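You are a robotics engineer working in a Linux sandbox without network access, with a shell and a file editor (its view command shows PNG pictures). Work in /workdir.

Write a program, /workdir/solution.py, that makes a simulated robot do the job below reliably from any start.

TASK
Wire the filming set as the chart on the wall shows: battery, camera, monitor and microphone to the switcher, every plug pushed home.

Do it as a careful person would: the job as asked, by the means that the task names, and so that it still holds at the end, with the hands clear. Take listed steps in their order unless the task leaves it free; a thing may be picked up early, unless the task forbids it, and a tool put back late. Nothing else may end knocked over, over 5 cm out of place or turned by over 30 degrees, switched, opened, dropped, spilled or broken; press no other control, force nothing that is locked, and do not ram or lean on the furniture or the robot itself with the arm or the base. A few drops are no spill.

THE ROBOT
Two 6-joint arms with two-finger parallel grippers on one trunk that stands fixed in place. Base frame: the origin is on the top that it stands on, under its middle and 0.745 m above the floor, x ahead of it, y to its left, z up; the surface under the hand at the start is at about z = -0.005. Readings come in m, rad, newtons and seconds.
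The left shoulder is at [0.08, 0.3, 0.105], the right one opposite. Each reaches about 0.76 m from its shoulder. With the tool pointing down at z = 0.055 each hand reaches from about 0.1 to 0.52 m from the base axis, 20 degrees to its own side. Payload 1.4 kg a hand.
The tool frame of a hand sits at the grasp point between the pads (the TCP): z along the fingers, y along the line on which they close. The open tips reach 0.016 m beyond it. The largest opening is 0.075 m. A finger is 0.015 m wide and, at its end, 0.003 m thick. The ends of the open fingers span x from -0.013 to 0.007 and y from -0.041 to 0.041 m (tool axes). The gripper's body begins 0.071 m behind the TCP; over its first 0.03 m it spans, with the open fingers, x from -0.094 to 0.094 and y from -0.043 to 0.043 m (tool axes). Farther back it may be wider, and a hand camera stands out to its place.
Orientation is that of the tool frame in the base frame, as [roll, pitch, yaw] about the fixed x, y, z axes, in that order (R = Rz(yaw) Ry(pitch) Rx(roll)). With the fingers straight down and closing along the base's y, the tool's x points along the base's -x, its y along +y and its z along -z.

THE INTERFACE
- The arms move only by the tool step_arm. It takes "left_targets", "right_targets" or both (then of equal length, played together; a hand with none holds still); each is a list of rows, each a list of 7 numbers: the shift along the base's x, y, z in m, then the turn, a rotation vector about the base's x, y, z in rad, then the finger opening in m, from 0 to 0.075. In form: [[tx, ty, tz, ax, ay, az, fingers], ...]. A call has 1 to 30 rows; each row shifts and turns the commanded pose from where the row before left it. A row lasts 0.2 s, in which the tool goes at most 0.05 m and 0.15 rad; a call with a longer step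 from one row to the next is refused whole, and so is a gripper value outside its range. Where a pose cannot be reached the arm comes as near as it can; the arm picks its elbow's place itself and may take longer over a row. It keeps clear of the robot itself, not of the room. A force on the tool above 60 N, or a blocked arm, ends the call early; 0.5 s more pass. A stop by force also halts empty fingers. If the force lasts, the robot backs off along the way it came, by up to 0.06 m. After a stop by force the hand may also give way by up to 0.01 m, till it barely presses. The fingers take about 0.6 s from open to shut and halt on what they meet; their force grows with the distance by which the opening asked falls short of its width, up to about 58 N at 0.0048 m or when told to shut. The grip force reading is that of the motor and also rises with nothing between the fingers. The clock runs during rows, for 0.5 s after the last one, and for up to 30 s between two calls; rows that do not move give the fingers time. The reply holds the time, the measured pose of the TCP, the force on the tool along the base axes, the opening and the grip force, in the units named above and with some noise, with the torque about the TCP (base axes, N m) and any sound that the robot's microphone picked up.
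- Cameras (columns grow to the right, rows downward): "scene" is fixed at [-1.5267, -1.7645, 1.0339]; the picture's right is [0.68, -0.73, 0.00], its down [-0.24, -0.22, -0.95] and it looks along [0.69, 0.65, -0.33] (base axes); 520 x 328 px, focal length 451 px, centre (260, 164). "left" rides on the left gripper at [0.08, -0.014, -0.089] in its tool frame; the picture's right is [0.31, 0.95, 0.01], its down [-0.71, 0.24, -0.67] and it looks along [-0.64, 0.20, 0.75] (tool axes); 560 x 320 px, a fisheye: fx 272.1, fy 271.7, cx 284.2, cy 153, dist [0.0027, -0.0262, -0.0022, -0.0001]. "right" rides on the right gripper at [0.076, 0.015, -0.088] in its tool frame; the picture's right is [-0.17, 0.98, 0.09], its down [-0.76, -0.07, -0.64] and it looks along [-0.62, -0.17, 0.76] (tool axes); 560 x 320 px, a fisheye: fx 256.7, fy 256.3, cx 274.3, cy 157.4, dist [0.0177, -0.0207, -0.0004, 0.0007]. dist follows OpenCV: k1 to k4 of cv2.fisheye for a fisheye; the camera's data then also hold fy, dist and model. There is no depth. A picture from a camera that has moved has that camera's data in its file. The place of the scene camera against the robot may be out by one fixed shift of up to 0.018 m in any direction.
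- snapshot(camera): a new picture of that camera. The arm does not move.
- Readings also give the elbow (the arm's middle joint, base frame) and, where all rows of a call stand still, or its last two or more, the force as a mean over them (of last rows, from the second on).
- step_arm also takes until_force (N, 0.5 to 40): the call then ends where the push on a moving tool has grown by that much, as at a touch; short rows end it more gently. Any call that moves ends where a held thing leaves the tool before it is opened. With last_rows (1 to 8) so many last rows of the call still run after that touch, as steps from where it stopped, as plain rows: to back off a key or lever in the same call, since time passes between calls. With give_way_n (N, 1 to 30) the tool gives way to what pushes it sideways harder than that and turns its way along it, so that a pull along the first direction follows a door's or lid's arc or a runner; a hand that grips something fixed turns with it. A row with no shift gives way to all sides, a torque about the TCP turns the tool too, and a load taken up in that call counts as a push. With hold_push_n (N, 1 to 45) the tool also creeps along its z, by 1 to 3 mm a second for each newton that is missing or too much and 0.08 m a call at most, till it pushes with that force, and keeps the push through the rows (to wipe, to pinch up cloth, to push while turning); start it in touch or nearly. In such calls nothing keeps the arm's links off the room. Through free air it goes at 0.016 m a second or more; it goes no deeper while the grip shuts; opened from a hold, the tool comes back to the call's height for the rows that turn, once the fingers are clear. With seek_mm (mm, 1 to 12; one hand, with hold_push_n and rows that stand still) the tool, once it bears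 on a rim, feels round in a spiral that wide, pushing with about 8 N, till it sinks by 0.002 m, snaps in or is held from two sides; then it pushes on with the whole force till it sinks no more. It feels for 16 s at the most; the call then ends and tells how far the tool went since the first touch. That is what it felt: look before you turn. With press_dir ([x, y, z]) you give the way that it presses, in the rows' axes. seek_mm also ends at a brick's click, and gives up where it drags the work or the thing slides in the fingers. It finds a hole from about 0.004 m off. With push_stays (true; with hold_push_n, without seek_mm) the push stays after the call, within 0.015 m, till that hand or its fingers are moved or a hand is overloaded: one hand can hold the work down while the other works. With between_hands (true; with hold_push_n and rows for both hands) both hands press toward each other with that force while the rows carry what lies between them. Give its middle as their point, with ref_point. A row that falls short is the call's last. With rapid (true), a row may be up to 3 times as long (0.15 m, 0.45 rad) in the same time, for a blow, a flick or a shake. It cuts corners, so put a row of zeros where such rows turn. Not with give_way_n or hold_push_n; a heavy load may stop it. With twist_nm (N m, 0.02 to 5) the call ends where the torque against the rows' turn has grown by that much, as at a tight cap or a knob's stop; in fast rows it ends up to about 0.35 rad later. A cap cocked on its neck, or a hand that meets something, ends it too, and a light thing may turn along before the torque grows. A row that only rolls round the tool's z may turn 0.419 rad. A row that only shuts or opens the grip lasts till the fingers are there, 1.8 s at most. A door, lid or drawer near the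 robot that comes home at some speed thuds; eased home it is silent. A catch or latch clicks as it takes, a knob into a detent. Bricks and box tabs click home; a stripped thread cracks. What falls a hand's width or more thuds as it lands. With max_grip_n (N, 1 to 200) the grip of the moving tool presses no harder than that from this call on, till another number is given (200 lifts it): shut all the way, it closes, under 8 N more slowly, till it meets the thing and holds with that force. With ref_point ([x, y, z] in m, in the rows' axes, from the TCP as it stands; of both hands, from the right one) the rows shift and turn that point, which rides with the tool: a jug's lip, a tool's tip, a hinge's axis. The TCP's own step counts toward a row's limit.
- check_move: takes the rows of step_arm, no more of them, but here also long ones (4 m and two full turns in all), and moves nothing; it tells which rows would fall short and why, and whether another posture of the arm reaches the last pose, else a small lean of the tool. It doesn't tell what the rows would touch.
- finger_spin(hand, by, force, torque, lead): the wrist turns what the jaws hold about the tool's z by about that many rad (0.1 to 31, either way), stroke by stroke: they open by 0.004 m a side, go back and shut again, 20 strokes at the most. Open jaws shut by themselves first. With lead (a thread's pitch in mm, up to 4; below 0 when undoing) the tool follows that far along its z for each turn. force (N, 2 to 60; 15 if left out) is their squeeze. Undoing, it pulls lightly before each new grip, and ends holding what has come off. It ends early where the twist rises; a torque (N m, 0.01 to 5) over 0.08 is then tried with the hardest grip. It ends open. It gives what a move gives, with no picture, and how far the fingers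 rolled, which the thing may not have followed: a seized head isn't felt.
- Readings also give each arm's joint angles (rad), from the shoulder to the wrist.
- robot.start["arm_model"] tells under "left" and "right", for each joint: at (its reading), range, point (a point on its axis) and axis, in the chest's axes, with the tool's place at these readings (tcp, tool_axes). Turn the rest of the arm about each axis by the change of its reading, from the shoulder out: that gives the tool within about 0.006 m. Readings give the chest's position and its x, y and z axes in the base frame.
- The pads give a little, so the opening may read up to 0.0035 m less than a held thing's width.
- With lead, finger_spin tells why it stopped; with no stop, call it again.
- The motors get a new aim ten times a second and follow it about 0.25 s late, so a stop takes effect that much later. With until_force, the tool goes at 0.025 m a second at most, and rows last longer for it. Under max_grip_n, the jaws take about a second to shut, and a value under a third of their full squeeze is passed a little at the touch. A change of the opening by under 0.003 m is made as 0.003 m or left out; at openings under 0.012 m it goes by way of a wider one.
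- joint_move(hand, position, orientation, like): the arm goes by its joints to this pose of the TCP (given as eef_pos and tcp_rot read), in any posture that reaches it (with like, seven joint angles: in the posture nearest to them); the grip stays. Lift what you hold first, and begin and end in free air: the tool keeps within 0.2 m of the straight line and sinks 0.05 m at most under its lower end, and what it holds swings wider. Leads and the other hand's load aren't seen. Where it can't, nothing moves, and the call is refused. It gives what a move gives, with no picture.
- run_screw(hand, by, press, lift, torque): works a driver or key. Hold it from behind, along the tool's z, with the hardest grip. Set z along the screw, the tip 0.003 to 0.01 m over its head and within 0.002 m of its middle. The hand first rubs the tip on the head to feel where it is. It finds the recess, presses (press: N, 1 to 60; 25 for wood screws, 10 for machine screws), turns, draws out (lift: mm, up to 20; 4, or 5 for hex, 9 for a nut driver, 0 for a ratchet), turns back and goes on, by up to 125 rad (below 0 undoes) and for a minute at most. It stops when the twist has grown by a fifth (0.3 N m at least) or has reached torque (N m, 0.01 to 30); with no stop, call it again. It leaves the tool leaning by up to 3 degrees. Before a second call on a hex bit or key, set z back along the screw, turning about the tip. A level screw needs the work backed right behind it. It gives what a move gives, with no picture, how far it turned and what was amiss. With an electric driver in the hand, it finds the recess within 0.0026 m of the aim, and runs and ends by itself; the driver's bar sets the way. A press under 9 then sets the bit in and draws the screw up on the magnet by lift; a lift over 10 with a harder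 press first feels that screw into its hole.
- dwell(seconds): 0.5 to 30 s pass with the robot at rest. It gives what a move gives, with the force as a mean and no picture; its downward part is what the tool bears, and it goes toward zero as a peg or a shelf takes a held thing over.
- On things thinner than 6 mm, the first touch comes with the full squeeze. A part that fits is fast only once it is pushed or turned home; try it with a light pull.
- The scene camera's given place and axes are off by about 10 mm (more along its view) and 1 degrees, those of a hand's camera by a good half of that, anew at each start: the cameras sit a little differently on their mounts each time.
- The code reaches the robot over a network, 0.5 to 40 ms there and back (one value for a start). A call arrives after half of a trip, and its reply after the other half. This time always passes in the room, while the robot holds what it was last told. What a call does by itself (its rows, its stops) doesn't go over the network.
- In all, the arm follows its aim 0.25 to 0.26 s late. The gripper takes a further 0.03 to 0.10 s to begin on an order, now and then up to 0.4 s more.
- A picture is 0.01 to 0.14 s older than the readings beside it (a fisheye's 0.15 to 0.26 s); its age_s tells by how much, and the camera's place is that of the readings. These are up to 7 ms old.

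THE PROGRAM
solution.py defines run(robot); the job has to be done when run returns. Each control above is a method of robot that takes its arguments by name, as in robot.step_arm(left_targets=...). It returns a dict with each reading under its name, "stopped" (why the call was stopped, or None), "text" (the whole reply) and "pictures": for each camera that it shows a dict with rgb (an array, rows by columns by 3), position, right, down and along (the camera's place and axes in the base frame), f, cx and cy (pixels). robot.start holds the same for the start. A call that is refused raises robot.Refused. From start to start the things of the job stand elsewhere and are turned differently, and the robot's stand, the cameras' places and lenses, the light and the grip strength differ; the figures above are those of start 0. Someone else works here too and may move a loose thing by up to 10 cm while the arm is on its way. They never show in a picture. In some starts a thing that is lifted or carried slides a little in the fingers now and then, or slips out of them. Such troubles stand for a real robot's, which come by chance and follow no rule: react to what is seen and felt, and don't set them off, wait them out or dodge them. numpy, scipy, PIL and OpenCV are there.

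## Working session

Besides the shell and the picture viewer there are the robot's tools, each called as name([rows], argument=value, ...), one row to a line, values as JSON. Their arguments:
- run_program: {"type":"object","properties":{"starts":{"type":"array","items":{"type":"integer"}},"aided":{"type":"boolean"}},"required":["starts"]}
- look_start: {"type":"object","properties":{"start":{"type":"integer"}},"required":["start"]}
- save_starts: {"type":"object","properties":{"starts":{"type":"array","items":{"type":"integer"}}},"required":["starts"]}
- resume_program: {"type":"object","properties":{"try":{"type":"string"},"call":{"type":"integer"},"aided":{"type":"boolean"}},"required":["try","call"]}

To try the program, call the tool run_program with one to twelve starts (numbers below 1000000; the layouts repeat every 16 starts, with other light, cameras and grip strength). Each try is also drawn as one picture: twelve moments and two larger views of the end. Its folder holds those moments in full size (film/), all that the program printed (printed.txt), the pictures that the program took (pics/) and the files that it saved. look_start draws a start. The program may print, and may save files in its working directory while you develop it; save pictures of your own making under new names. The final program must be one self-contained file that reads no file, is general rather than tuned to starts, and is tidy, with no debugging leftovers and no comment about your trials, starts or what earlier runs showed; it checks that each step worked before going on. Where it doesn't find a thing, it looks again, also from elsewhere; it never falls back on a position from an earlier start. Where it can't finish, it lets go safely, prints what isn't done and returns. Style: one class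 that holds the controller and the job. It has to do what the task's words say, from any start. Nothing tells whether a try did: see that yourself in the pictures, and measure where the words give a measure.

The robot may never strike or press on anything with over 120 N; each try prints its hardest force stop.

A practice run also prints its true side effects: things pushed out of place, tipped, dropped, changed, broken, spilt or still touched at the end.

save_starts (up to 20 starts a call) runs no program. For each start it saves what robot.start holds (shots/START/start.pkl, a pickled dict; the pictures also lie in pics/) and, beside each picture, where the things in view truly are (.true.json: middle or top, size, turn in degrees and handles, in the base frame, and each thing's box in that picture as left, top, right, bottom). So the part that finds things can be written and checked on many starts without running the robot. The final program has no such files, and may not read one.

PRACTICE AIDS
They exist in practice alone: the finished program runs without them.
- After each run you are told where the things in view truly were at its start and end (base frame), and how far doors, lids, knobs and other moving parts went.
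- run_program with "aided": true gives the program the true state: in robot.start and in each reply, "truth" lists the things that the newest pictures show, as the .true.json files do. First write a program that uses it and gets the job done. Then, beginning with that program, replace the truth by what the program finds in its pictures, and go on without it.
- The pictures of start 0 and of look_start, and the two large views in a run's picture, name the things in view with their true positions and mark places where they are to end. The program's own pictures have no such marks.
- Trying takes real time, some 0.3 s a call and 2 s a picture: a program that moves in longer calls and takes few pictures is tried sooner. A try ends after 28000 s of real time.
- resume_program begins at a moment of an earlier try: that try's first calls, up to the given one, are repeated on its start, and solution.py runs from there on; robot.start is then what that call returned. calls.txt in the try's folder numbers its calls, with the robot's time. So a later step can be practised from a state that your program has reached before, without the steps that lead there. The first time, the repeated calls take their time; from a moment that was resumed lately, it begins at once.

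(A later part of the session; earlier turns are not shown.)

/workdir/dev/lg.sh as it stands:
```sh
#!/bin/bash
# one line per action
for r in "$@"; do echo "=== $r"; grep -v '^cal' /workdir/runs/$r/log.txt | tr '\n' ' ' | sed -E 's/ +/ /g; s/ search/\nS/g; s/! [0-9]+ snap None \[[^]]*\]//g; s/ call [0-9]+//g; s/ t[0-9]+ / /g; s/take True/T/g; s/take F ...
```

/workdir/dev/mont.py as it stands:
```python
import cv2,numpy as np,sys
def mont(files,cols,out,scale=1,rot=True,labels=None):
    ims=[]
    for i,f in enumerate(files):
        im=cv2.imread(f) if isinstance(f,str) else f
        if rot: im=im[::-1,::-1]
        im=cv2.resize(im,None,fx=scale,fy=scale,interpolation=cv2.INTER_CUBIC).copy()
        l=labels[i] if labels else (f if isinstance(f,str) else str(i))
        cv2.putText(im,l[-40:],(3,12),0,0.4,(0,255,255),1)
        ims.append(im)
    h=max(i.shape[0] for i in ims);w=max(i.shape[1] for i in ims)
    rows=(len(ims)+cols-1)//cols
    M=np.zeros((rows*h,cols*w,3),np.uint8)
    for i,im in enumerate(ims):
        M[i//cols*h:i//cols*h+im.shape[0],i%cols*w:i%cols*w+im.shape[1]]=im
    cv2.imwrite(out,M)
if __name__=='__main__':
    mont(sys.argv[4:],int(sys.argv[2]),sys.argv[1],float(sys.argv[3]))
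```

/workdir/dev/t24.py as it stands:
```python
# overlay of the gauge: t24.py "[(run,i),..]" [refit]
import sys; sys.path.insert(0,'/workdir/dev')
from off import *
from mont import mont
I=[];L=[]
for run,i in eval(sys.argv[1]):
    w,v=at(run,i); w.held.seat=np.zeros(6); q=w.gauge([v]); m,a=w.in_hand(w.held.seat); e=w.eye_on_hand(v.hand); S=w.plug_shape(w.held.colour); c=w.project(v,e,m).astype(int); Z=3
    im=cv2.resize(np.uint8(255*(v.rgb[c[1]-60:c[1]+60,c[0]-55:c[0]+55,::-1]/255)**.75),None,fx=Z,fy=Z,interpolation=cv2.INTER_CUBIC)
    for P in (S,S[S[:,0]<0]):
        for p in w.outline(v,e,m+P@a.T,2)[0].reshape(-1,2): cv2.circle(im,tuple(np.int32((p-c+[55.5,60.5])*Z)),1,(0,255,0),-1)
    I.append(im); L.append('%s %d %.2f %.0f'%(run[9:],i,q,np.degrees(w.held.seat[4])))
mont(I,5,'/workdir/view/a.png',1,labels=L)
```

View /workdir/view/a.png

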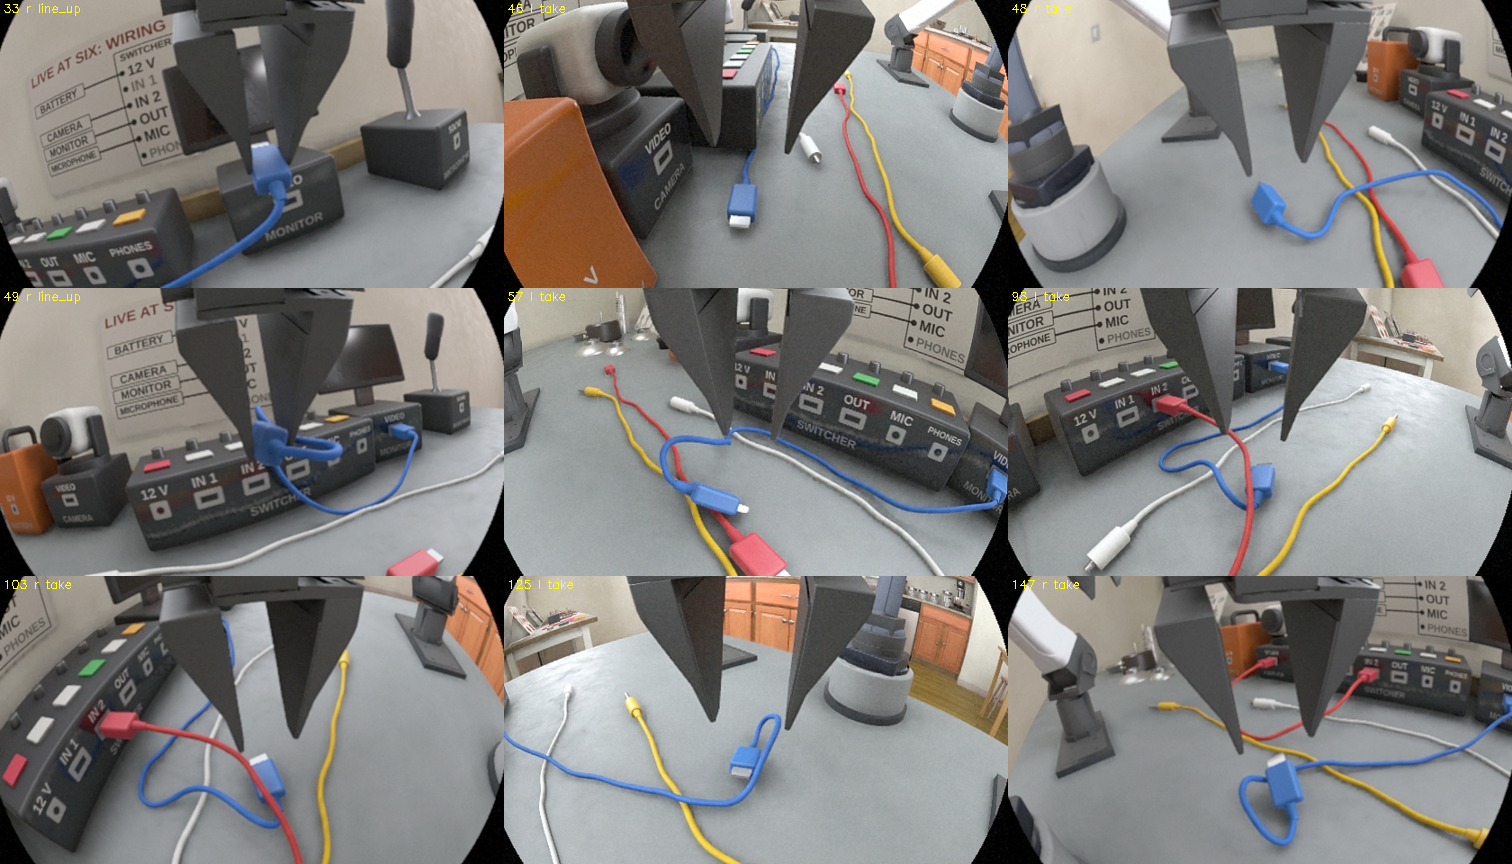

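```bash
cd /workdir; python dev/t24.py "[('022_start8',134),('022_start8',146),('022_start8',147),('022_start3',180),('022_start3',33)]"; for s in 0 1 2 10 11 15; do dev/lg.sh 022_start$s | sed -E 's/S #([0-9]+) .*(left|right|DO) /\1 \2 /; s/sight1\[[^]]*\]//g; s/#[0-9]+ q/q/g; s/F\[[^]]*\]//g; s/T \[[^]]*\] shut/T/; s/~ [a-z]+ \[[^]]*\] \[[^]]*\]//g; s/(q0...)\[[^]]*\]<[^>]*>/\1/g; s/(SNAP [0-9]+)\[[^]]*\]\[[^]]*\]<[^>]*> SEATED/\1/; s/ +/ /g; s/<-?[0-9]+ [0-9]+>\[[0-9]+\]//' | grep -v STAND | cut -c1-200; done
```

```text
=== 022_start0

46 left blue [320 -212] <-87> <0 48> monitor c3.3 T[19.8]  q0.59 q0.61 push [-4.8 -0.3 -0.7]<-1 1> SNAP 8
50 left blue [377 126] <60> <0 37> OUT c0.7 T[20.0]  q0.67 q0.67 push [-2.5 -0.1 -1.0]<1 0> SNAP 6
60 left red [372 334] <56> <0 43> camera c4.8 T[19.5]  q0.66 q0.66 push [-3.8 1.4 -0.9]<-2 1> SNAP 10
67 right red [248 -14] <-101> <-180 32> cord to [229 27]<-108> c3.8 T[2.2]  -
69 left red [206 -42] <-102> <0 37> IN 2 c0.9 T[20.0]  q0.69 q0.68 push [-2.9 0.5 0.0]<0 0> SNAP 10
79 left white [247 186] <105> <-180 3> to [300 300]<57> c8.5 T[12.5]  -
87 left white [296 311] <78> <0 43> battery c4.8 T[12.5]  q0.58 q0.58 push [-57.8 -1.2 -0.9]<-180 1> SNAP 10
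91 left white [284 33] <-93> <0 32> cord to [252 119]<-102> c3.7 T[2.5]  -
93 left white [276 32] <-56> <0 37> 12 V c0.6 T[12.5]  q0.56 q0.58 push [-52.0 -0.2 -0.5]<-179 1> SNAP 10
103 left yellow [131 -148] <-96> <0 32> to [330 -90]<-31> c9.1 T[12.5]  -
106 right yellow [317 -107] <-47> <0 37> microphone c6.0 T[12.5]  q0.70 q0.68 push [-9.2 2.6 0.3]<-1 -1> SNAP 20 
110 right yellow [168 -23] <88> <0 37> MIC c0.8 T[12.5]  q0.69 q0.69 push [-3.9 1.3 0.0]<0 0> SNAP 14 END seated 8 calls 518 pics 113 t 882 real 1035 
=== 022_start1

40 right blue [296 170] <101> <0 43> camera c3.6 T[19.2]  q0.64 q0.62 push [-5.6 -0.4 -0.8]<1 1> SNAP 8
44 left blue [292 -155] <-56> <0 32> cord to [293 -94]<-112> c5.9 T[2.4]  -
46 left blue [255 -201] <-86> <0 37> IN 2 c2.7 T[19.2]  q0.62 q0.61 push [-2.1 -1.4 1.4]<-1 1> SNAP 10
58 right red [294 -388] <-102> <0 37> monitor c3.9 T[19.2]  q0.73 q0.72 push [-2.8 -0.8 0.0]<-5 -2> SNAP 10
63 right red [348 11] <54> <0 37> OUT c1.2 T[18.9]  q0.72 q0.71 push [-4.4 1.0 -0.0]<-1 0> SNAP 8
73 right yellow [185 -353] <-97> <0 37> microphone c5.9 T[11.9]  q0.71 q0.71 push [-6.7 -0.0 -0.1]<-1 0> SNAP 8
77 right yellow [166 -82] <115> <0 37> MIC c0.7 T[11.6]  q0.70 q0.70 push [-3.3 -1.1 -1.0]<-1 0> SNAP 10
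87 right white [206 -446] <-104> <0 37> 12 V c10.5 T[11.6]  q0.70 q0.71 push [-4.7 2.6 0.1]<0 -2> SNAP 6
91 left white [226 62] <0> <0 43> battery c1.0 T[11.6]  q0.58 q0.51 push [-3.3 0.4 -0.9]<-2 -6> SNAP 8 END seated 8 calls 451 pics 94 t 736 real 893 
=== 022_start2

37 right red [235 -114] <-52> <0 37> monitor c6.3 T[18.9]  q0.75 q0.73 push [-4.5 -1.0 -0.1]<0 0> SNAP 6
41 right red [196 43] <117> <0 32> cord to [243 0]<93> c4.0 T[2.4]  -
45 right red [243 50] <69> <0 37> OUT c0.6 T[18.9]  q0.72 q0.71 push [-5.3 -0.5 -0.1]<0 0> SNAP 8
51 left blue [300 287] <106> <-180 32> to [210 210]<114> c7.0 T[18.5]  -
58 right blue [212 208] <126> <0 48> camera c4.8 T[18.5]  q0.65 q0.64 push [-5.3 -1.1 -0.7]<0 1> 10[36.6 2.7 0.3][4.3 0.4 0.9]<8 0> after [6.5 -0.5 0.2] true [3.2 0.9 1.3]<2 1> push [3.2 0.9 1.3]<2 1>
63 left blue [314 -154] <-109> <0 37> IN 2 c1.2 T[18.5]  q0.64 q0.63 push [-3.9 0.1 0.9]<1 0> SNAP 6
72 left white [245 226] <124> <-180 3> cord to [283 299]<62> c8.1 T[2.7]  -
79 left white [302 334] <74> <0 43> battery c3.4 T[11.2]  q0.60 q0.60 push [-3.5 -1.5 -0.1]<0 0> SNAP 8
92 left white [320 39] <-57> <0 32> cord to [263 90]<-83> c4.2 T[2.0]  -
95 left white [292 2] <-57> <0 37> 12 V c0.6 T[11.6]  q0.66 q0.67 push [-4.1 -1.7 -0.6]<0 1> SNAP 8
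104 right yellow [176 -219] <-101> <-180 3> cord to [246 -305]<-66> c10.6 T[3.2]  -
106 right yellow [265 -412] <-77> <0 37> microphone c5.6 T[11.6]  q0.69 q0.68 push [-73.0 -0.3 0.9]<-180 0> SNAP 6
111 right yellow [162 -49] <107> <0 37> MIC c0.8 T[11.2]  q0.69 q0.69 push [-70.2 -0.6 -0.1]<-180 0> SNAP 10 push [3.5 0.0 1.1]<0 3> SNAP 12[6.7 0.8 1.9][7.5 0.0 1.1]<0 3> PRESS_HOME #116 camera True 
=== 022_start10

37 left blue [302 319] <64> <0 43> camera c4.1 T[18.8]  q0.59 q0.55 push [-2.6 0.1 0.5]<2 1> SNAP 10
41 left blue [305 -140] <-71> <0 37> IN 2 c0.7 T[18.8]  q0.61 q0.60 push [-0.8 2.7 -2.1]<1 -1> SNAP 10
48 right red [210 -221] <-80> <-180 3> to [270 -360]<-76> c7.2 T[19.1]  -
53 right red [269 -357] <-77> <0 37> monitor c4.8 T[18.8]  q0.69 q0.69 push [-4.4 1.3 0.4]<-1 -2> SNAP 14
57 left red [206 77] <77> <-180 32> cord to [213 -5]<96> c3.6 F [0.1 0.3 3.4] shut[1.2] -
60 right red [208 79] <79> <0 32> cord to [292 56]<77> c4.3 T[2.3]  -
64 left red [314 93] <48> <0 37> OUT c0.6 T[19.1]  q0.55 q0.53 push [-1.8 -0.5 1.5]<0 5> SNAP 14
71 right yellow [185 -94] <-98> <-180 3> to [240 -390]<-82> c9.3 T[11.9]  -
76 left white [369 144] <80> <0 43> battery c4.8 T[12.2]  q0.58 q0.57 push [-0.0 -1.1 0.5]<1 1> SNAP 14
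83 right white [268 -40] <-79> <-180 3> to [240 30]<-90> c2.5 T[11.9]  -
85 left white [239 37] <-92> <0 37> 12 V c0.6 T[12.2]  q0.62 q0.64 push [-0.4 0.2 -0.3]<1 1> SNAP 10
92 right yellow [242 -391] <-89> <0 37> microphone c5.1 T[11.9]  q0.66 q0.66 push [-6.3 0.5 0.1]<1 -2> SNAP 18 
97 right yellow [174 -44] <104> <0 37> MIC c0.7 T[12.2]  q0.68 q0.67 push [-5.0 0.9 -0.3]<0 -1> SNAP 10 END seated 8 calls 497 pics 100 t 818 real 979 
=== 022_start11

31 right blue [297 -313] <-69> <0 37> monitor c3.4 T[18.9]  q0.69 q0.69 push [-3.8 -1.2 -0.3]<2 -1> SNAP 20
36 right blue [378 87] <68> <0 37> OUT c0.9 T[18.9]  q0.68 q0.67 push [-4.9 0.2 -0.1]<0 -1> SNAP 12
43 left red [300 276] <101> <-180 32> to [270 270]<83> c6.1 T[18.9]  -
50 left red [272 273] <86> <0 43> camera c5.4 T[19.2]  q0.71 q0.70 push [0.9 0.6 0.8]<-1 4> SNAP 24 
54 left red [339 -147] <-62> <0 37> IN 2 c0.7 T[18.9]  q0.69 q0.71 push [-4.3 -0.1 0.3]<1 0> SNAP 14
63 left white [312 177] <66> <0 43> battery c6.2 T[12.3]  q0.63 q0.64 push [-1.6 0.9 0.0]<0 0> SNAP 20
67 left white [244 -10] <-111> <0 37> 12 V c5.5 T[12.3]  q0.73 q0.73 push [-2.1 -0.6 -0.1]<1 -1> SNAP 12
71 right yellow [208 -110] <-138> <-180 3> to [300 -330]<-64> c9.4 T[12.3]  -
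73 right yellow [300 -328] <-63> <0 37> microphone c4.6 T[12.3]  q0.68 q0.68 push [-6.4 0.4 -0.3]<-1 -1> SNAP 24
77 right yellow [214 -30] <83> <0 37> MIC c0.7 T[12.3]  q0.66 q0.67 push [-2.6 1.5 0.3]<1 0> SNAP 24 END seated 8 calls 454 pics 80 t 730 real 943 
=== 022_start15

30 left blue [379 157] <62> <0 43> camera c3.2 T[19.5]  q0.48 q0.47 push [-2.3 0.7 0.2]<0 0> SNAP 12
35 left blue [338 -79] <-67> <0 37> IN 2 c0.6 T[19.2]  q0.50 q0.49 push [-2.4 -0.2 1.5]<1 0> SNAP 10
40 left white [269 231] <66> <0 43> battery c5.8 T[12.5]  q0.53 q0.54 push [-4.0 0.1 0.8]<1 -1> SNAP 12
44 left white [269 -5] <-75> <0 37> 12 V c0.9 T[12.2]  q0.54 q0.58 push [-1.9 1.4 -0.9]<1 -1> SNAP 20
49 right yellow [224 -215] <-39> <0 37> microphone c6.2 T[12.5]  q0.71 q0.70 push [-7.1 0.9 0.7]<-2 -1> SNAP 24 
54 right yellow [164 -19] <108> <0 37> MIC c0.8 T[12.2]  q0.60 q0.62 push [-2.9 -1.1 0.5]<-1 0> SNAP 24
61 left red [252 -95] <-79> <0 32> to [360 -180]<-27> c8.2 T[19.2]  -
63 right hand: the arm was blocked; the commanded pose is now the measured [push, push, press, press] q0.64 q0.61 push [-3.0 0.9 0.7]<1 1> 28[-2.8 -1.0 -3.5][-5.1 1.8 -5.1]<1 -3> after [-15.7 -0.4 -0.
70 right red [224 151] <93> <0 37> OUT c0.8 T[19.5]  q0.57 q0.55 push [-2.6 -2.0 -0.1]<1 1> SNAP 14 END seated 8 calls 437 pics 73 t 694 real 875 
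```

View /workdir/view/a.png

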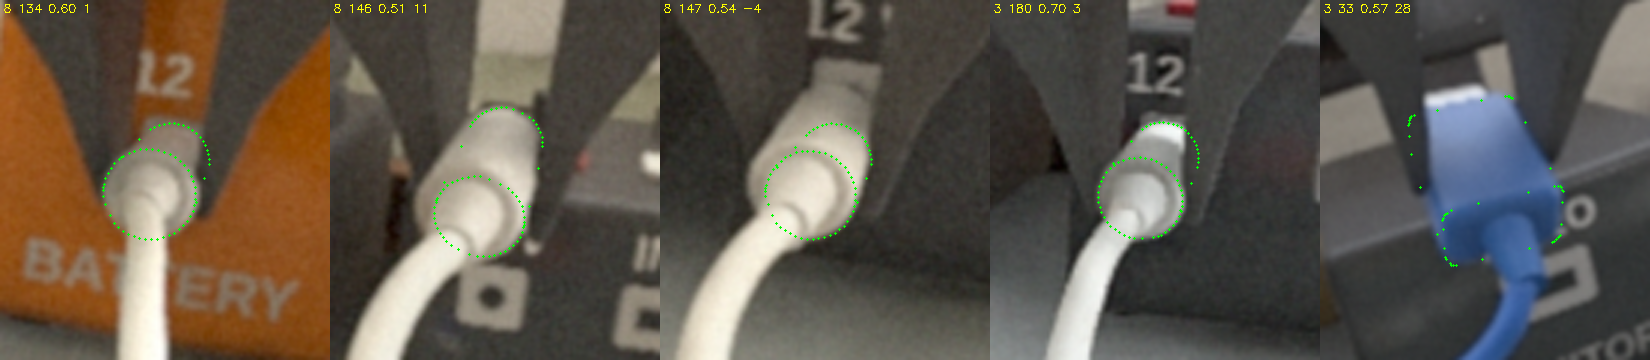

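```bash
cd /workdir; wc -l src/*; cat src/a_head.py src/b_motion.py
```

```text
  164 src/a_head.py
  248 src/b_motion.py
  249 src/c_faces.py
  132 src/d_leads.py
   42 src/d_wall.py
  182 src/e_pick.py
  179 src/f_insert.py
   85 src/g_gear.py
  130 src/h_job.py
    4 src/z_main.py
 1415 total
"""Wire the filming set: battery, camera, monitor and microphone to the switcher."""
from collections import Counter
from types import SimpleNamespace as Record

import cv2
import numpy as np
from scipy.spatial.transform import Rotation

UP = np.array([0.0, 0.0, 1.0])
SIDE = {'left': 1, 'right': -1}
OTHER = {'left': 'right', 'right': 'left'}

# The arms. A hand's position is that of its toe: the rear corner of the fingertips.
AXES = np.array([[0, 0, 1], [0, 1, 0], [0, 1, 0], [0, 1, 0], [-1, 0, 0], [0, 0, 1]], float)
TOE = np.array([0.0065, 0.0, 0.014])
LINKS = np.array([[0.02, 0, 0], [0, 0, 0.264], [-0.06, 0, 0.245], [0, 0, 0.0741], [0, 0, 0],
                  TOE + [0.0442, 0, 0.1662]])
LOWEST = np.array([-2.583, -1.536, 0.035, -1.536, -1.536, -2.059])
HIGHEST = np.array([2.583, 2.059, 3.054, 1.536, 1.536, 2.059])
STIFFNESS = np.array([170.0, 260.0, 260.0, 14.0, 14.0, 6.0])
# An arm's errors: six joint zeros, the camera's turn and shift on its mount, three sags, the foot's shift.
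NO_ERROR = np.zeros(18)
USUAL_ERROR = np.r_[np.zeros(12), 0.037, -0.04, 0.14, 0.002, 0, 0.003]
ERROR_SPREAD = np.r_[0.012, 0.012, 0.014, 0.04, 0.03, 0.035, [0.007] * 3, [0.005] * 3, 0.015, 0.04, 0.07, 0.003, 0.003, 0.004]
# The readings are about right in the middle of an arm's reach, so its foot makes up for the joint zeros.
FOOT_PER_ZERO = np.array([[0, -0.015, 0.24, 0.254, 0, 0], [-0.29, 0, 0, 0, -0.18, -0.05], [0, 0.27, 0.21, -0.05, 0, 0]])
WIDE = 0.075
PAD = np.array([-0.009, 0.0, -0.008])  # the middle of the pads, from the toe
# A fingertip's corners, from the toe: the toe, its outside, up the back, the front corner, up the front.
FINGERTIP = np.array([[0, 0, 0], [0, 2, 0], [0, 5.5, -22], [-13, 0, 0], [-22, 0, -12]]) / 1000
# Balls that cover a finger and the rest of the hand: x, y, z in the tool frame, radius (mm).
FINGER_BALLS = np.array([[5, 1.5, 13.5, 2.5], [-5, 1.5, 13.5, 2.5], [3, 3, -2, 4], [-17, 3, -2, 4],
                         [1, 6, -20, 6], [-29, 6, -20, 6], [-41, 8, -34, 8], [-4, 12, -50, 12],
                         [-30, 12, -46, 12], [-53, 11, -48, 11], [-68, 11, -59, 11]]) / 1000
HAND_BALLS = np.array([[-5, 35, -76, 16], [-5, -35, -76, 16], [-66, 35, -76, 16], [-66, -35, -76, 16],
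                       [-36, 35, -76, 16], [-36, -35, -76, 16], [-76, 0, -98, 20], [-44, 0, -110, 34],
                       [25, 0, -105, 16], [55, 0, -102, 16]]) / 1000

# The gear, in mm at nominal size, with the side on which to look for it first.
# Blocks: from and to behind the face, half width, height.
SOCKET_HEIGHT, DEPTH = 0.041, 0.122
GEAR = {
    'switcher': Record(side=0, width=254, name_size=11.7, blocks=[(0, 122, 127, 79)],
                       sockets=[(-103.5, 'power', '12 V', 11.7), (-62.1, 'video', 'IN 1', 11.7),
                                (-20.7, 'video', 'IN 2', 11.7), (20.7, 'video', 'OUT', 11.7),
                                (62.1, 'sound', 'MIC', 11.7), (103.5, 'sound', 'PHONES', 7.9)]),
    'battery': Record(side=1, width=80, name_size=11.7, blocks=[(0, 122, 40, 118), (20, 102, 8, 148)],
                      sockets=[(0, 'power', '12 V', 11.7)]),
    'camera': Record(side=1, width=94, name_size=11.7, blocks=[(0, 122, 47, 68), (0, 20, 20, 129), (20, 110, 42, 146)],
                     sockets=[(0, 'video', 'VIDEO', 10.7)]),
    'monitor': Record(side=-1, width=100, name_size=11.7, blocks=[(0, 122, 50, 68), (35, 95, 78, 194)],
                      sockets=[(0, 'video', 'VIDEO', 10.7)]),
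    'microphone': Record(side=-1, width=80, name_size=9.5, blocks=[(0, 122, 40, 68), (20, 110, 20, 210)],
                         sockets=[(0, 'sound', 'SOUND', 9.1)]),
}
# Where a piece can be lifted, in m: behind the face, height, width; and the hand's possible turns against it.
HANDLES = {'camera': (0.03, 0.118, 0.058, [0, 180]), 'battery': (0.062, 0.136, 0.011, [0, 180]),
           'microphone': (0.052, 0.168, 0.035, range(-90, 91, 15))}
LETTER_WIDTH = dict.fromkeys('ABCDHNRU', 0.722) | dict.fromkeys('EPSVXY', 0.667) | {
    'G': 0.778, 'I': 0.278, 'L': 0.611, 'M': 0.833, 'O': 0.778, 'T': 0.611, 'W': 0.944, '1': 0.556, '2': 0.556, ' ': 0.278}
DOTS = 8  # per mm, in the drawings of the faces

# The chart, in mm to the right of and below its first socket label: its bounds, and its texts with their x, y and size.
CHART = (-304, -96, 88, 192)
CHART_HEADINGS = [('LIVE AT SIX', -192, -73.5, 35.5), ('WIRING', 1, -74, 37), ('SWITCHER', 16.5, -32.5, 21.5)]
CHART_LABELS = [('12 V', 0, 0, 31), ('IN 1', -3, 34.5, 29), ('IN 2', -2, 69, 30), ('OUT', 1.5, 103.5, 30),
                ('MIC', -2, 138, 30), ('PHONES', 23.5, 172.5, 25)]
CHART_NAMES = {'battery': 25, 'camera': 25, 'monitor': 25, 'microphone': 20}
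# The batten that backs the gear: its middle, ahead and to the left of the chart's first label, and half its length.
BATTEN, BATTEN_HALF = np.array([-0.168, 0.068, 0.0]), 0.407

# The leads, in mm at nominal size: half sizes of a plug's body, the length of its metal tip, and the mix
# of red, green and blue that brings out its colour.
LEADS = {
    'white': Record(kind='power', half=(13.5, 6.65, 6.65), tip=8.5, tint=(0.33, 0.33, 0.33)),
    'red': Record(kind='video', half=(13.5, 9.85, 6.2), tip=9, tint=(1.6, -2.1, 0.5)),
    'blue': Record(kind='video', half=(13.5, 9.85, 6.2), tip=9, tint=(-0.9, -0.9, 1.8)),
    'yellow': Record(kind='sound', half=(13.5, 6.65, 6.65), tip=28.5, tint=(-0.3, 2.0, -1.7)),
}
GRIP_POINT = np.array([-0.0085, 0.0, -0.005])  # the toe on a held plug, from the middle of its body
TILTS = np.radians([37, 43, 32, 48])
STANDOFF = 0.038  # how far short of home a plug is first brought
SEAT_SPREAD = np.array([0.003, 0.0005, 0.0015, 0.015, 0.07, 0.01])  # shifts, yaw, rise and roll of a held plug
SLIP_SPREAD = np.array([0.004, 0.0005, 0.003, 0.015, 0.22, 0.01])  # the same after it has slipped
CORD_REACH = 0.35
STEADY_PUSH = 20  # N; the arm bears more than this only briefly
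PUSHES = (40, 48)  # N, at the most, in one try after another
WIGGLE = 0.035 * np.array([[0, 0, 0], [0, 1, 0], [0, -1, 0], [0, 0, 1], [0, 0, -1], [0, 0, 0], [0, 0, 0]])
PROBES = [(0, 0), (0, 1.5), (0, -1.5), (1.5, 0), (-1.5, 0)]  # mm to the left and up

# Poses of the left hand for looking: x, y, z, yaw, tilt. The right hand takes their mirror images.
SURVEY = [(0.2, 0.3, 0.17, 5, 38), (0.19, 0.26, 0.16, -15, 8), (0.2, 0.1, 0.17, -35, 12),
          (0.22, 0.12, 0.13, 15, 38), (0.23, 0.03, 0.13, -30, 40)]
LOOKOUTS = [(0.22, 0.1, 0.12, -15, 0), (0.22, 0.16, 0.12, -60, 0), (0.22, 0.2, 0.12, 20, -5),
            (0.22, 0.34, 0.12, -60, 8), (0.24, 0.34, 0.12, 65, 0)]
# Looks at the ends of the row, from before the switcher's face: how far to the hand's side, and yaw.
SIDE_LOOKS = [(0.27, 55), (0.42, -20), (0.52, -45), (0.15, 60), (0.36, 25), (0.2, 0), (0.05, -20)]
PARKED = (0.16, 0.38, 0.22, 35, 35)
# Close views for the calibration: which piece, counted from the hand's side; yaw, tilt, roll, height.
CLOSE_UPS = [(2, 0, 35, 25, 0.05), (2, 40, 25, -10, 0.06), (2, -50, 45, -20, 0.03), (1, 0, 30, -25, 0.05),
             (1, 30, 45, 10, 0.04), (0, 0, 35, 0, 0.05), (0, -30, 25, 20, 0.05)]


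def turn(vector):
    """The rotation matrices of rotation vectors."""
    return Rotation.from_rotvec(np.reshape(vector, (-1, 3))).as_matrix().reshape(np.shape(vector) + (3,))


def turn_between(first, second):
    """The rotation vectors, in the base frame, that take one orientation to another."""
    return Rotation.from_matrix(second @ np.swapaxes(first, -1, -2)).as_rotvec()


def ahead(yaw):
    return np.stack([np.cos(yaw), np.sin(yaw), 0.0 * yaw], -1)


def heading(yaw, rise=0.0, roll=0.0):
    """Axes (ahead, left, up) that head along yaw, rolled about that way and then raised."""
    return turn(np.multiply.outer(yaw, UP)) @ turn(np.multiply.outer(roll, [1, 0, 0])) @ turn(np.multiply.outer(rise, [0, -1, 0]))


def attitude(yaw, tilt, roll=0.0):
    """The orientation of a hand that heads along yaw with its fingers leaning forward by tilt."""
    return heading(yaw, tilt, roll) @ np.diag([-1.0, 1.0, -1.0])


def length(vectors):
    return np.linalg.norm(vectors, axis=-1)


def circle(count):
    angles = np.arange(count) * 2 * np.pi / count
    return np.stack([np.cos(angles), np.sin(angles)], -1)


def grid(*values):
    """All combinations of these values, one to a row."""
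    return np.stack(np.meshgrid(*values, indexing='ij'), -1).reshape(-1, len(values))


def climb(score, start, spread, rounds=7, count=300):
    """Random search for the best score, narrowing round the best trials. Returns the score and its place."""
    random = np.random.default_rng(0)
    trials = start + spread * random.uniform(-1, 1, (3 * count, len(spread)))
    for _ in range(rounds):
        scores = score(trials)
        best = trials[np.argsort(-scores)[:20]]
        steps = best[random.integers(20, size=count)] - best[random.integers(20, size=count)]
        trials = np.vstack([best, best[random.integers(8, size=count)] + steps * random.random((count, 1))])
    return scores.max(), best[0]


def fit(misses, start, prior, spread, tolerances):
    """Gauss-Newton fit near a prior. In each round, misses beyond that round's tolerance count less."""
    x = np.array(start, float)
    for tolerance in tolerances:
        miss = misses(x)
        slopes = np.array([misses(x + step) - miss for step in np.diag(spread) * 1e-3]) * 1e3
        weighted = slopes / (1 + (miss / tolerance) ** 2)
        x -= spread * np.linalg.solve(weighted @ slopes.T + np.eye(len(x)), weighted @ miss + (x - prior) / spread)
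    return x


class Wirer:
    """Finds the gear and the leads with the hand cameras and plugs the leads in, one end at a time."""

    def __init__(self, robot):
        self.robot = robot
        self.reading = robot.start
        self.snaps = self.pops = 0
        self.error = {hand: NO_ERROR for hand in SIDE}
        self.grip = {hand: min(0.075, robot.start[hand + '_opening']) for hand in SIDE}
        self.aim = {hand: self.motors(hand) for hand in SIDE}
        self.table, self.scale = -0.005, 1.0
        self.gear = {}
        self.batten = None
        self.seated = {}
        self.stuck = set()
        self.held = None
        self.toes = []
        self.mounts = {hand: self.mount(hand) for hand in SIDE}
        self.drawings = {name: self.draw_face(name) for name in GEAR}

    # ---------------------------------------------------------------- kinematics

    def foot(self, hand, error):
        error = self.error[hand] if error is None else error
        return [0.06, 0.3 * SIDE[hand], 0.105] + FOOT_PER_ZERO @ error[:6] + error[15:]

    def chain(self, hand, joints, error=None):
        """Toe position, tool orientation, and the joints' points and axes, for one posture or many."""
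        point = self.foot(hand, error) + np.zeros(joints.shape[:-1] + (1,))
        frame, points, axes = np.eye(3), [], []
        for i in range(6):
            frame = frame @ turn(joints[..., i, None] * AXES[i])
            points.append(point)
            axes.append(frame @ AXES[i])
            point = point + frame @ LINKS[i]
        return point, frame, np.stack(points, -2), np.stack(axes, -2)

    def posture(self, hand, toe, frame, error=None):
        """The joint angles for one pose or many; NaN where a pose is too far away."""
        wrist = toe - frame @ LINKS[5] - self.foot(hand, error)
        q1 = np.arctan2(wrist[..., 1], wrist[..., 0])
        local = turn(-q1[..., None] * UP) @ frame
        pitch = np.arctan2(local[..., 0, 2], local[..., 2, 2]) % (2 * np.pi)
        out = length(wrist[..., :2]) - LINKS[0, 0] - LINKS[3, 2] * np.sin(pitch)
        high = wrist[..., 2] - LINKS[3, 2] * np.cos(pitch)
        upper, fore = length(LINKS[1]), length(LINKS[2])
        cosine = (out ** 2 + high ** 2 - upper ** 2 - fore ** 2) / (2 * upper * fore)
        bend = np.arccos(np.where(np.abs(cosine) <= 1, cosine, np.nan))
        q2 = np.arctan2(out, high) - np.arctan2(fore * np.sin(bend), upper + fore * np.cos(bend))
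        q3 = bend - np.arctan2(LINKS[2, 0], LINKS[2, 2])
        return np.stack([q1, q2, q3, pitch - q2 - q3, np.arcsin(np.clip(local[..., 1, 2], -1, 1)),
                         np.arctan2(local[..., 1, 0], local[..., 1, 1])], -1)

    def offsets(self, hand, joints, error=None):
        """By how much the joints truly differ from the motors' readings: zero errors and sag."""
        error = self.error[hand] if error is None else error
        _, frame, points, axes = self.chain(hand, joints)
        weight = points[..., 5:, :] + 0.05 * frame[..., None, :, 2]
        lever = np.sum(np.cross(weight - points, -UP) * axes, -1)
        return error[:6] + lever * np.r_[0, error[12], error[12], error[13], error[14], 0]

    def motors(self, hand):
        frame = Rotation.from_euler('xyz', self.reading[hand + '_tcp_rot']).as_matrix()
        return self.posture(hand, self.reading[hand + '_eef_pos'] + frame @ TOE, frame, NO_ERROR)

    def joints(self, hand):
        motors = self.motors(hand)
        return motors + self.offsets(hand, motors)

    def pose(self, hand):
        return self.chain(hand, self.joints(hand))[:2]

    def leeway(self, hand, joints):
        """How far (rad) postures stay from the joints' ends and from a stretched elbow."""
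        motors = joints - self.error[hand][:6]
        room = np.minimum(np.minimum(motors - LOWEST, HIGHEST - motors).min(-1), motors[..., 2] - 0.45)
        return np.nan_to_num(room, nan=-1.0)

    # ---------------------------------------------------------------- keeping clear

    def balls(self, hand, joints, opening):
        """Centres and radii of balls that cover the hand and the forearm."""
        toe, frame, points, axes = self.chain(hand, joints)
        finger = FINGER_BALLS + [0, opening / 2, 0, 0]
        own = np.vstack([finger, finger * [1, -1, 1, 1], HAND_BALLS, [0.088, -0.017 * SIDE[hand], -0.099, 0.016]])
        elbow, wrist, knuckle = points[..., 2, :], points[..., 3, :], points[..., 4, :]
        arm = [knuckle, knuckle + 0.05 * axes[..., 4, :]] + [wrist + t * (elbow - wrist) for t in np.linspace(0, 1, 5)]
        centres = toe[..., None, :] + (own[:, :3] - TOE) @ np.swapaxes(frame, -1, -2)
        return np.concatenate([centres, np.stack(arm, -2)], -2), np.r_[own[:, 3], [0.04] * 2, [0.05] * 5]

    def blocks(self, names):
        """Upright boxes round pieces of gear: middle, half sizes and yaw."""
        boxes = []
        for name in names:
            place = self.gear[name]
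            for front, back, half, top in np.array(GEAR[name].blocks) * self.scale / 1000:
                middle = np.r_[place[:2], self.table + top / 2] + ahead(place[3]) * (front + back) / 2
                boxes.append([*middle, (back - front) / 2, half, top / 2, place[3]])
        return boxes

    def obstacles(self, but=None):
        boxes = [[0, 0, 0.04, 0.045, 0.045, 0.06, 0], [-0.01, 0, 0.3, 0.025, 0.025, 0.3, 0]]
        for side in SIDE.values():
            boxes += [[0.06, 0.3 * side, 0, 0.038, 0.1, 0.02, 0], [0.068, 0.3 * side, 0.07, 0.044, 0.042, 0.08, 0]]
        for name, label in self.seated:
            yaw = self.gear[name][3]
            boxes.append([*(self.socket(name, label) - 0.02 * ahead(yaw)), 0.02, 0.01, 0.007, yaw])
        return np.array(boxes + self.blocks(name for name in self.gear if name != but))

    @staticmethod
    def distances(points, boxes):
        """The distances from points to boxes; the last axis runs over the boxes."""
        d = points[..., None, :] - boxes[:, :3]
        cos, sin = np.cos(boxes[:, 6]), np.sin(boxes[:, 6])
        out = np.abs(np.stack([d[..., 0] * cos + d[..., 1] * sin, d[..., 1] * cos - d[..., 0] * sin, d[..., 2]], -1))
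        out -= boxes[:, 3:6]
        return length(np.maximum(out, 0)) + np.minimum(out.max(-1), 0)

    def clearance(self, hand, joints, opening, but=None, other_arm=True):
        """The gap between the arm in these postures and the gear, the seated plugs and the robot."""
        centres, radii = self.balls(hand, joints, opening)
        gap = (self.distances(centres, self.obstacles(but)).min(-1) - radii).min(-1)
        if other_arm:
            others, sizes = self.balls(OTHER[hand], self.joints(OTHER[hand]), self.grip[OTHER[hand]])
            gap = np.minimum(gap, (length(centres[..., None, :] - others) - sizes - radii[:, None]).min((-1, -2)) - 0.02)
        return gap

    # ---------------------------------------------------------------- moving

    def drive(self, hand, path, still=0, **options):
        """Send the motors through these angles, from where they were last told to be."""
        toes, frames, _, _ = self.chain(hand, np.vstack([self.aim[hand], *path]))
        tcps = toes - frames @ TOE
        steps = [[*(tcps[i + 1] - tcps[i]), *turn_between(frames[i], frames[i + 1])] for i in range(len(path))]
        rows = [[*map(float, step), float(self.grip[hand])] for step in steps + [[0] * 6] * still]
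        for first in range(0, len(rows), 30):
            self.reading = self.robot.step_arm(**{hand + '_targets': rows[first:first + 30]}, **options)
            self.listen(self.reading)
            if self.reading['stopped']:
                self.aim[hand] = self.motors(hand)
                return False
        if len(path):
            self.aim[hand] = path[-1]
        return True

    def listen(self, reply):
        """Count the sounds of plugs that snap home and that pop out."""
        self.snaps += str(reply.get('heard')).count('snap')
        self.pops += str(reply.get('heard')).count('pop')
        return reply

    def follow(self, hand, path, still=0, **options):
        """Move through free air along true joint angles."""
        self.aim[hand] = self.motors(hand)
        motors = path - self.offsets(hand, path - self.error[hand][:6])
        return self.drive(hand, np.clip(motors, LOWEST + 0.01, HIGHEST - 0.01), still, **options)

    def straight(self, hand, start, goal, step):
        """The postures on the toe's straight line between two postures, without the first."""
        (toe, end), (frame, last), _, _ = self.chain(hand, np.array([start, goal]))
        spin = turn_between(frame, last)
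        count = int(max(length(end - toe) / step, length(spin) / 0.12)) + 1
        share = np.arange(1, count + 1)[:, None] / count
        return self.posture(hand, toe + share * (end - toe), turn(share * spin) @ frame)

    def swing(self, hand, start, goal, step):
        """The postures between two postures as the joints turn evenly, without the first."""
        toes, frames, _, _ = self.chain(hand, np.linspace(start, goal, 11))
        count = int(10 * max(length(np.diff(toes, axis=0)).max() / step,
                             length(turn_between(frames[:-1], frames[1:])).max() / 0.12)) + 1
        return np.linspace(start, goal, count + 1)[1:]

    def route(self, hand, goal, step, tether=None):
        """A clear path to a posture, high above the leads. A tether (point, radius) keeps it within a cord's reach."""
        start, opening = self.joints(hand), max(self.grip[hand], self.reading[hand + '_opening'])
        ends = np.array([start, goal])
        toes, frames, _, _ = self.chain(hand, ends)
        end_gaps = self.clearance(hand, ends, opening)
        end_room = min(0.03, self.leeway(hand, ends).min() - 0.005)
        if end_gaps[1] < -0.002 and self.clearance(hand, goal, self.grip[hand]) < -0.002:
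            return None

        def clear(path):
            if self.leeway(hand, path).min() < end_room or np.abs(np.diff(path, axis=0)).max(initial=0) > 0.5:
                return False
            way = self.chain(hand, path)[0]
            if tether and length(way - tether[0]).max() > max(tether[1], length(toes - tether[0]).max() + 0.005):
                return False
            spans = length((way[:, None] - toes)[..., :2])
            centres, radii = self.balls(hand, path, opening)
            floor = np.minimum(self.table + 0.06, (toes[:, 2] - 0.02 + 0.3 * np.maximum(spans - 0.04, 0)).min(1))
            wanted = np.minimum(0.02, (end_gaps - 0.003 + 0.1 * spans).min(1))
            return np.all((centres[..., 2] - radii).min(1) > floor) and np.all(self.clearance(hand, path, opening) > wanted)

        lift = np.clip(self.table + 0.1 - toes[:, 2:], 0, 0.5 * length(toes[1, :2] - toes[0, :2]))
        raised = self.posture(hand, toes + lift * (0.5 * UP - 0.6 * frames[..., 2]), frames)
        raised = np.where(self.leeway(hand, raised)[:, None] > end_room, raised, ends)
        random = np.random.default_rng(0)
        for attempt in range(400):
            spread, leg = 0.1 + attempt / 600, self.swing if attempt else self.straight
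            stops = [start, raised[0], raised[1], goal]
            if attempt > 1:
                stops[1:3] = [start + (goal - start) * share + random.normal([0, -spread, 0, 0, 0, 0], spread)
                              for share in ([0.5], [0.1, 0.9])[attempt % 2]]
            if clear(path := np.vstack([leg(hand, a, b, step) for a, b in zip(stops, stops[1:])])):
                return path
        return None

    def travel(self, hand, toe, frame, step=0.04, tether=None, still=1):
        """Go to a pose round whatever is in the way. Tells whether the hand got there."""
        goal = self.posture(hand, np.asarray(toe, float), frame)
        path = self.route(hand, goal, step, tether) if self.leeway(hand, goal) > 0 else None
        return path is not None and self.follow(hand, path, still) and length(self.pose(hand)[0] - toe) < 0.025

    def shift(self, hand, toe, frame, step=0.02, still=0, **options):
        """Go straight to a pose nearby, as far as the arm reaches. Tells whether the hand got there."""
        goal = self.posture(hand, np.asarray(toe, float), frame)
        if np.isnan(goal).any():
            return False
        path = self.straight(hand, self.joints(hand), goal, step)
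        return not np.isnan(path).any() and self.follow(hand, path, still, **options)

    def settle(self, hand, toe, frame, tolerance=0.0005, tries=5):
        """Correct the hand's pose until the soft joints have truly brought it there."""
        for _ in range(tries):
            if length(self.pose(hand)[0] - toe) < tolerance:
                break
            if not self.shift(hand, toe, frame, still=1):
                return False
        return True

    def room(self, hand, toes, frames, opening, but=None):
        """The gap that the arm has round it in these poses; below zero where it can't take them."""
        joints = self.posture(hand, toes, frames)
        leeway = self.leeway(hand, joints)
        gap = self.clearance(hand, np.nan_to_num(joints), opening, but, other_arm=False)
        return np.minimum(gap, (leeway - 0.01) * 0.2)

    def fingers(self, hand, opening):
        self.grip[hand] = opening
        self.drive(hand, [], still=2)
        return self.reading[hand + '_opening']

    def socket(self, name, label):
        place = self.gear[name]
        across = next(socket[0] for socket in GEAR[name].sockets if socket[2] == label)
        return place[:3] + ahead(place[3] - np.pi / 2) * across * self.scale / 1000
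```

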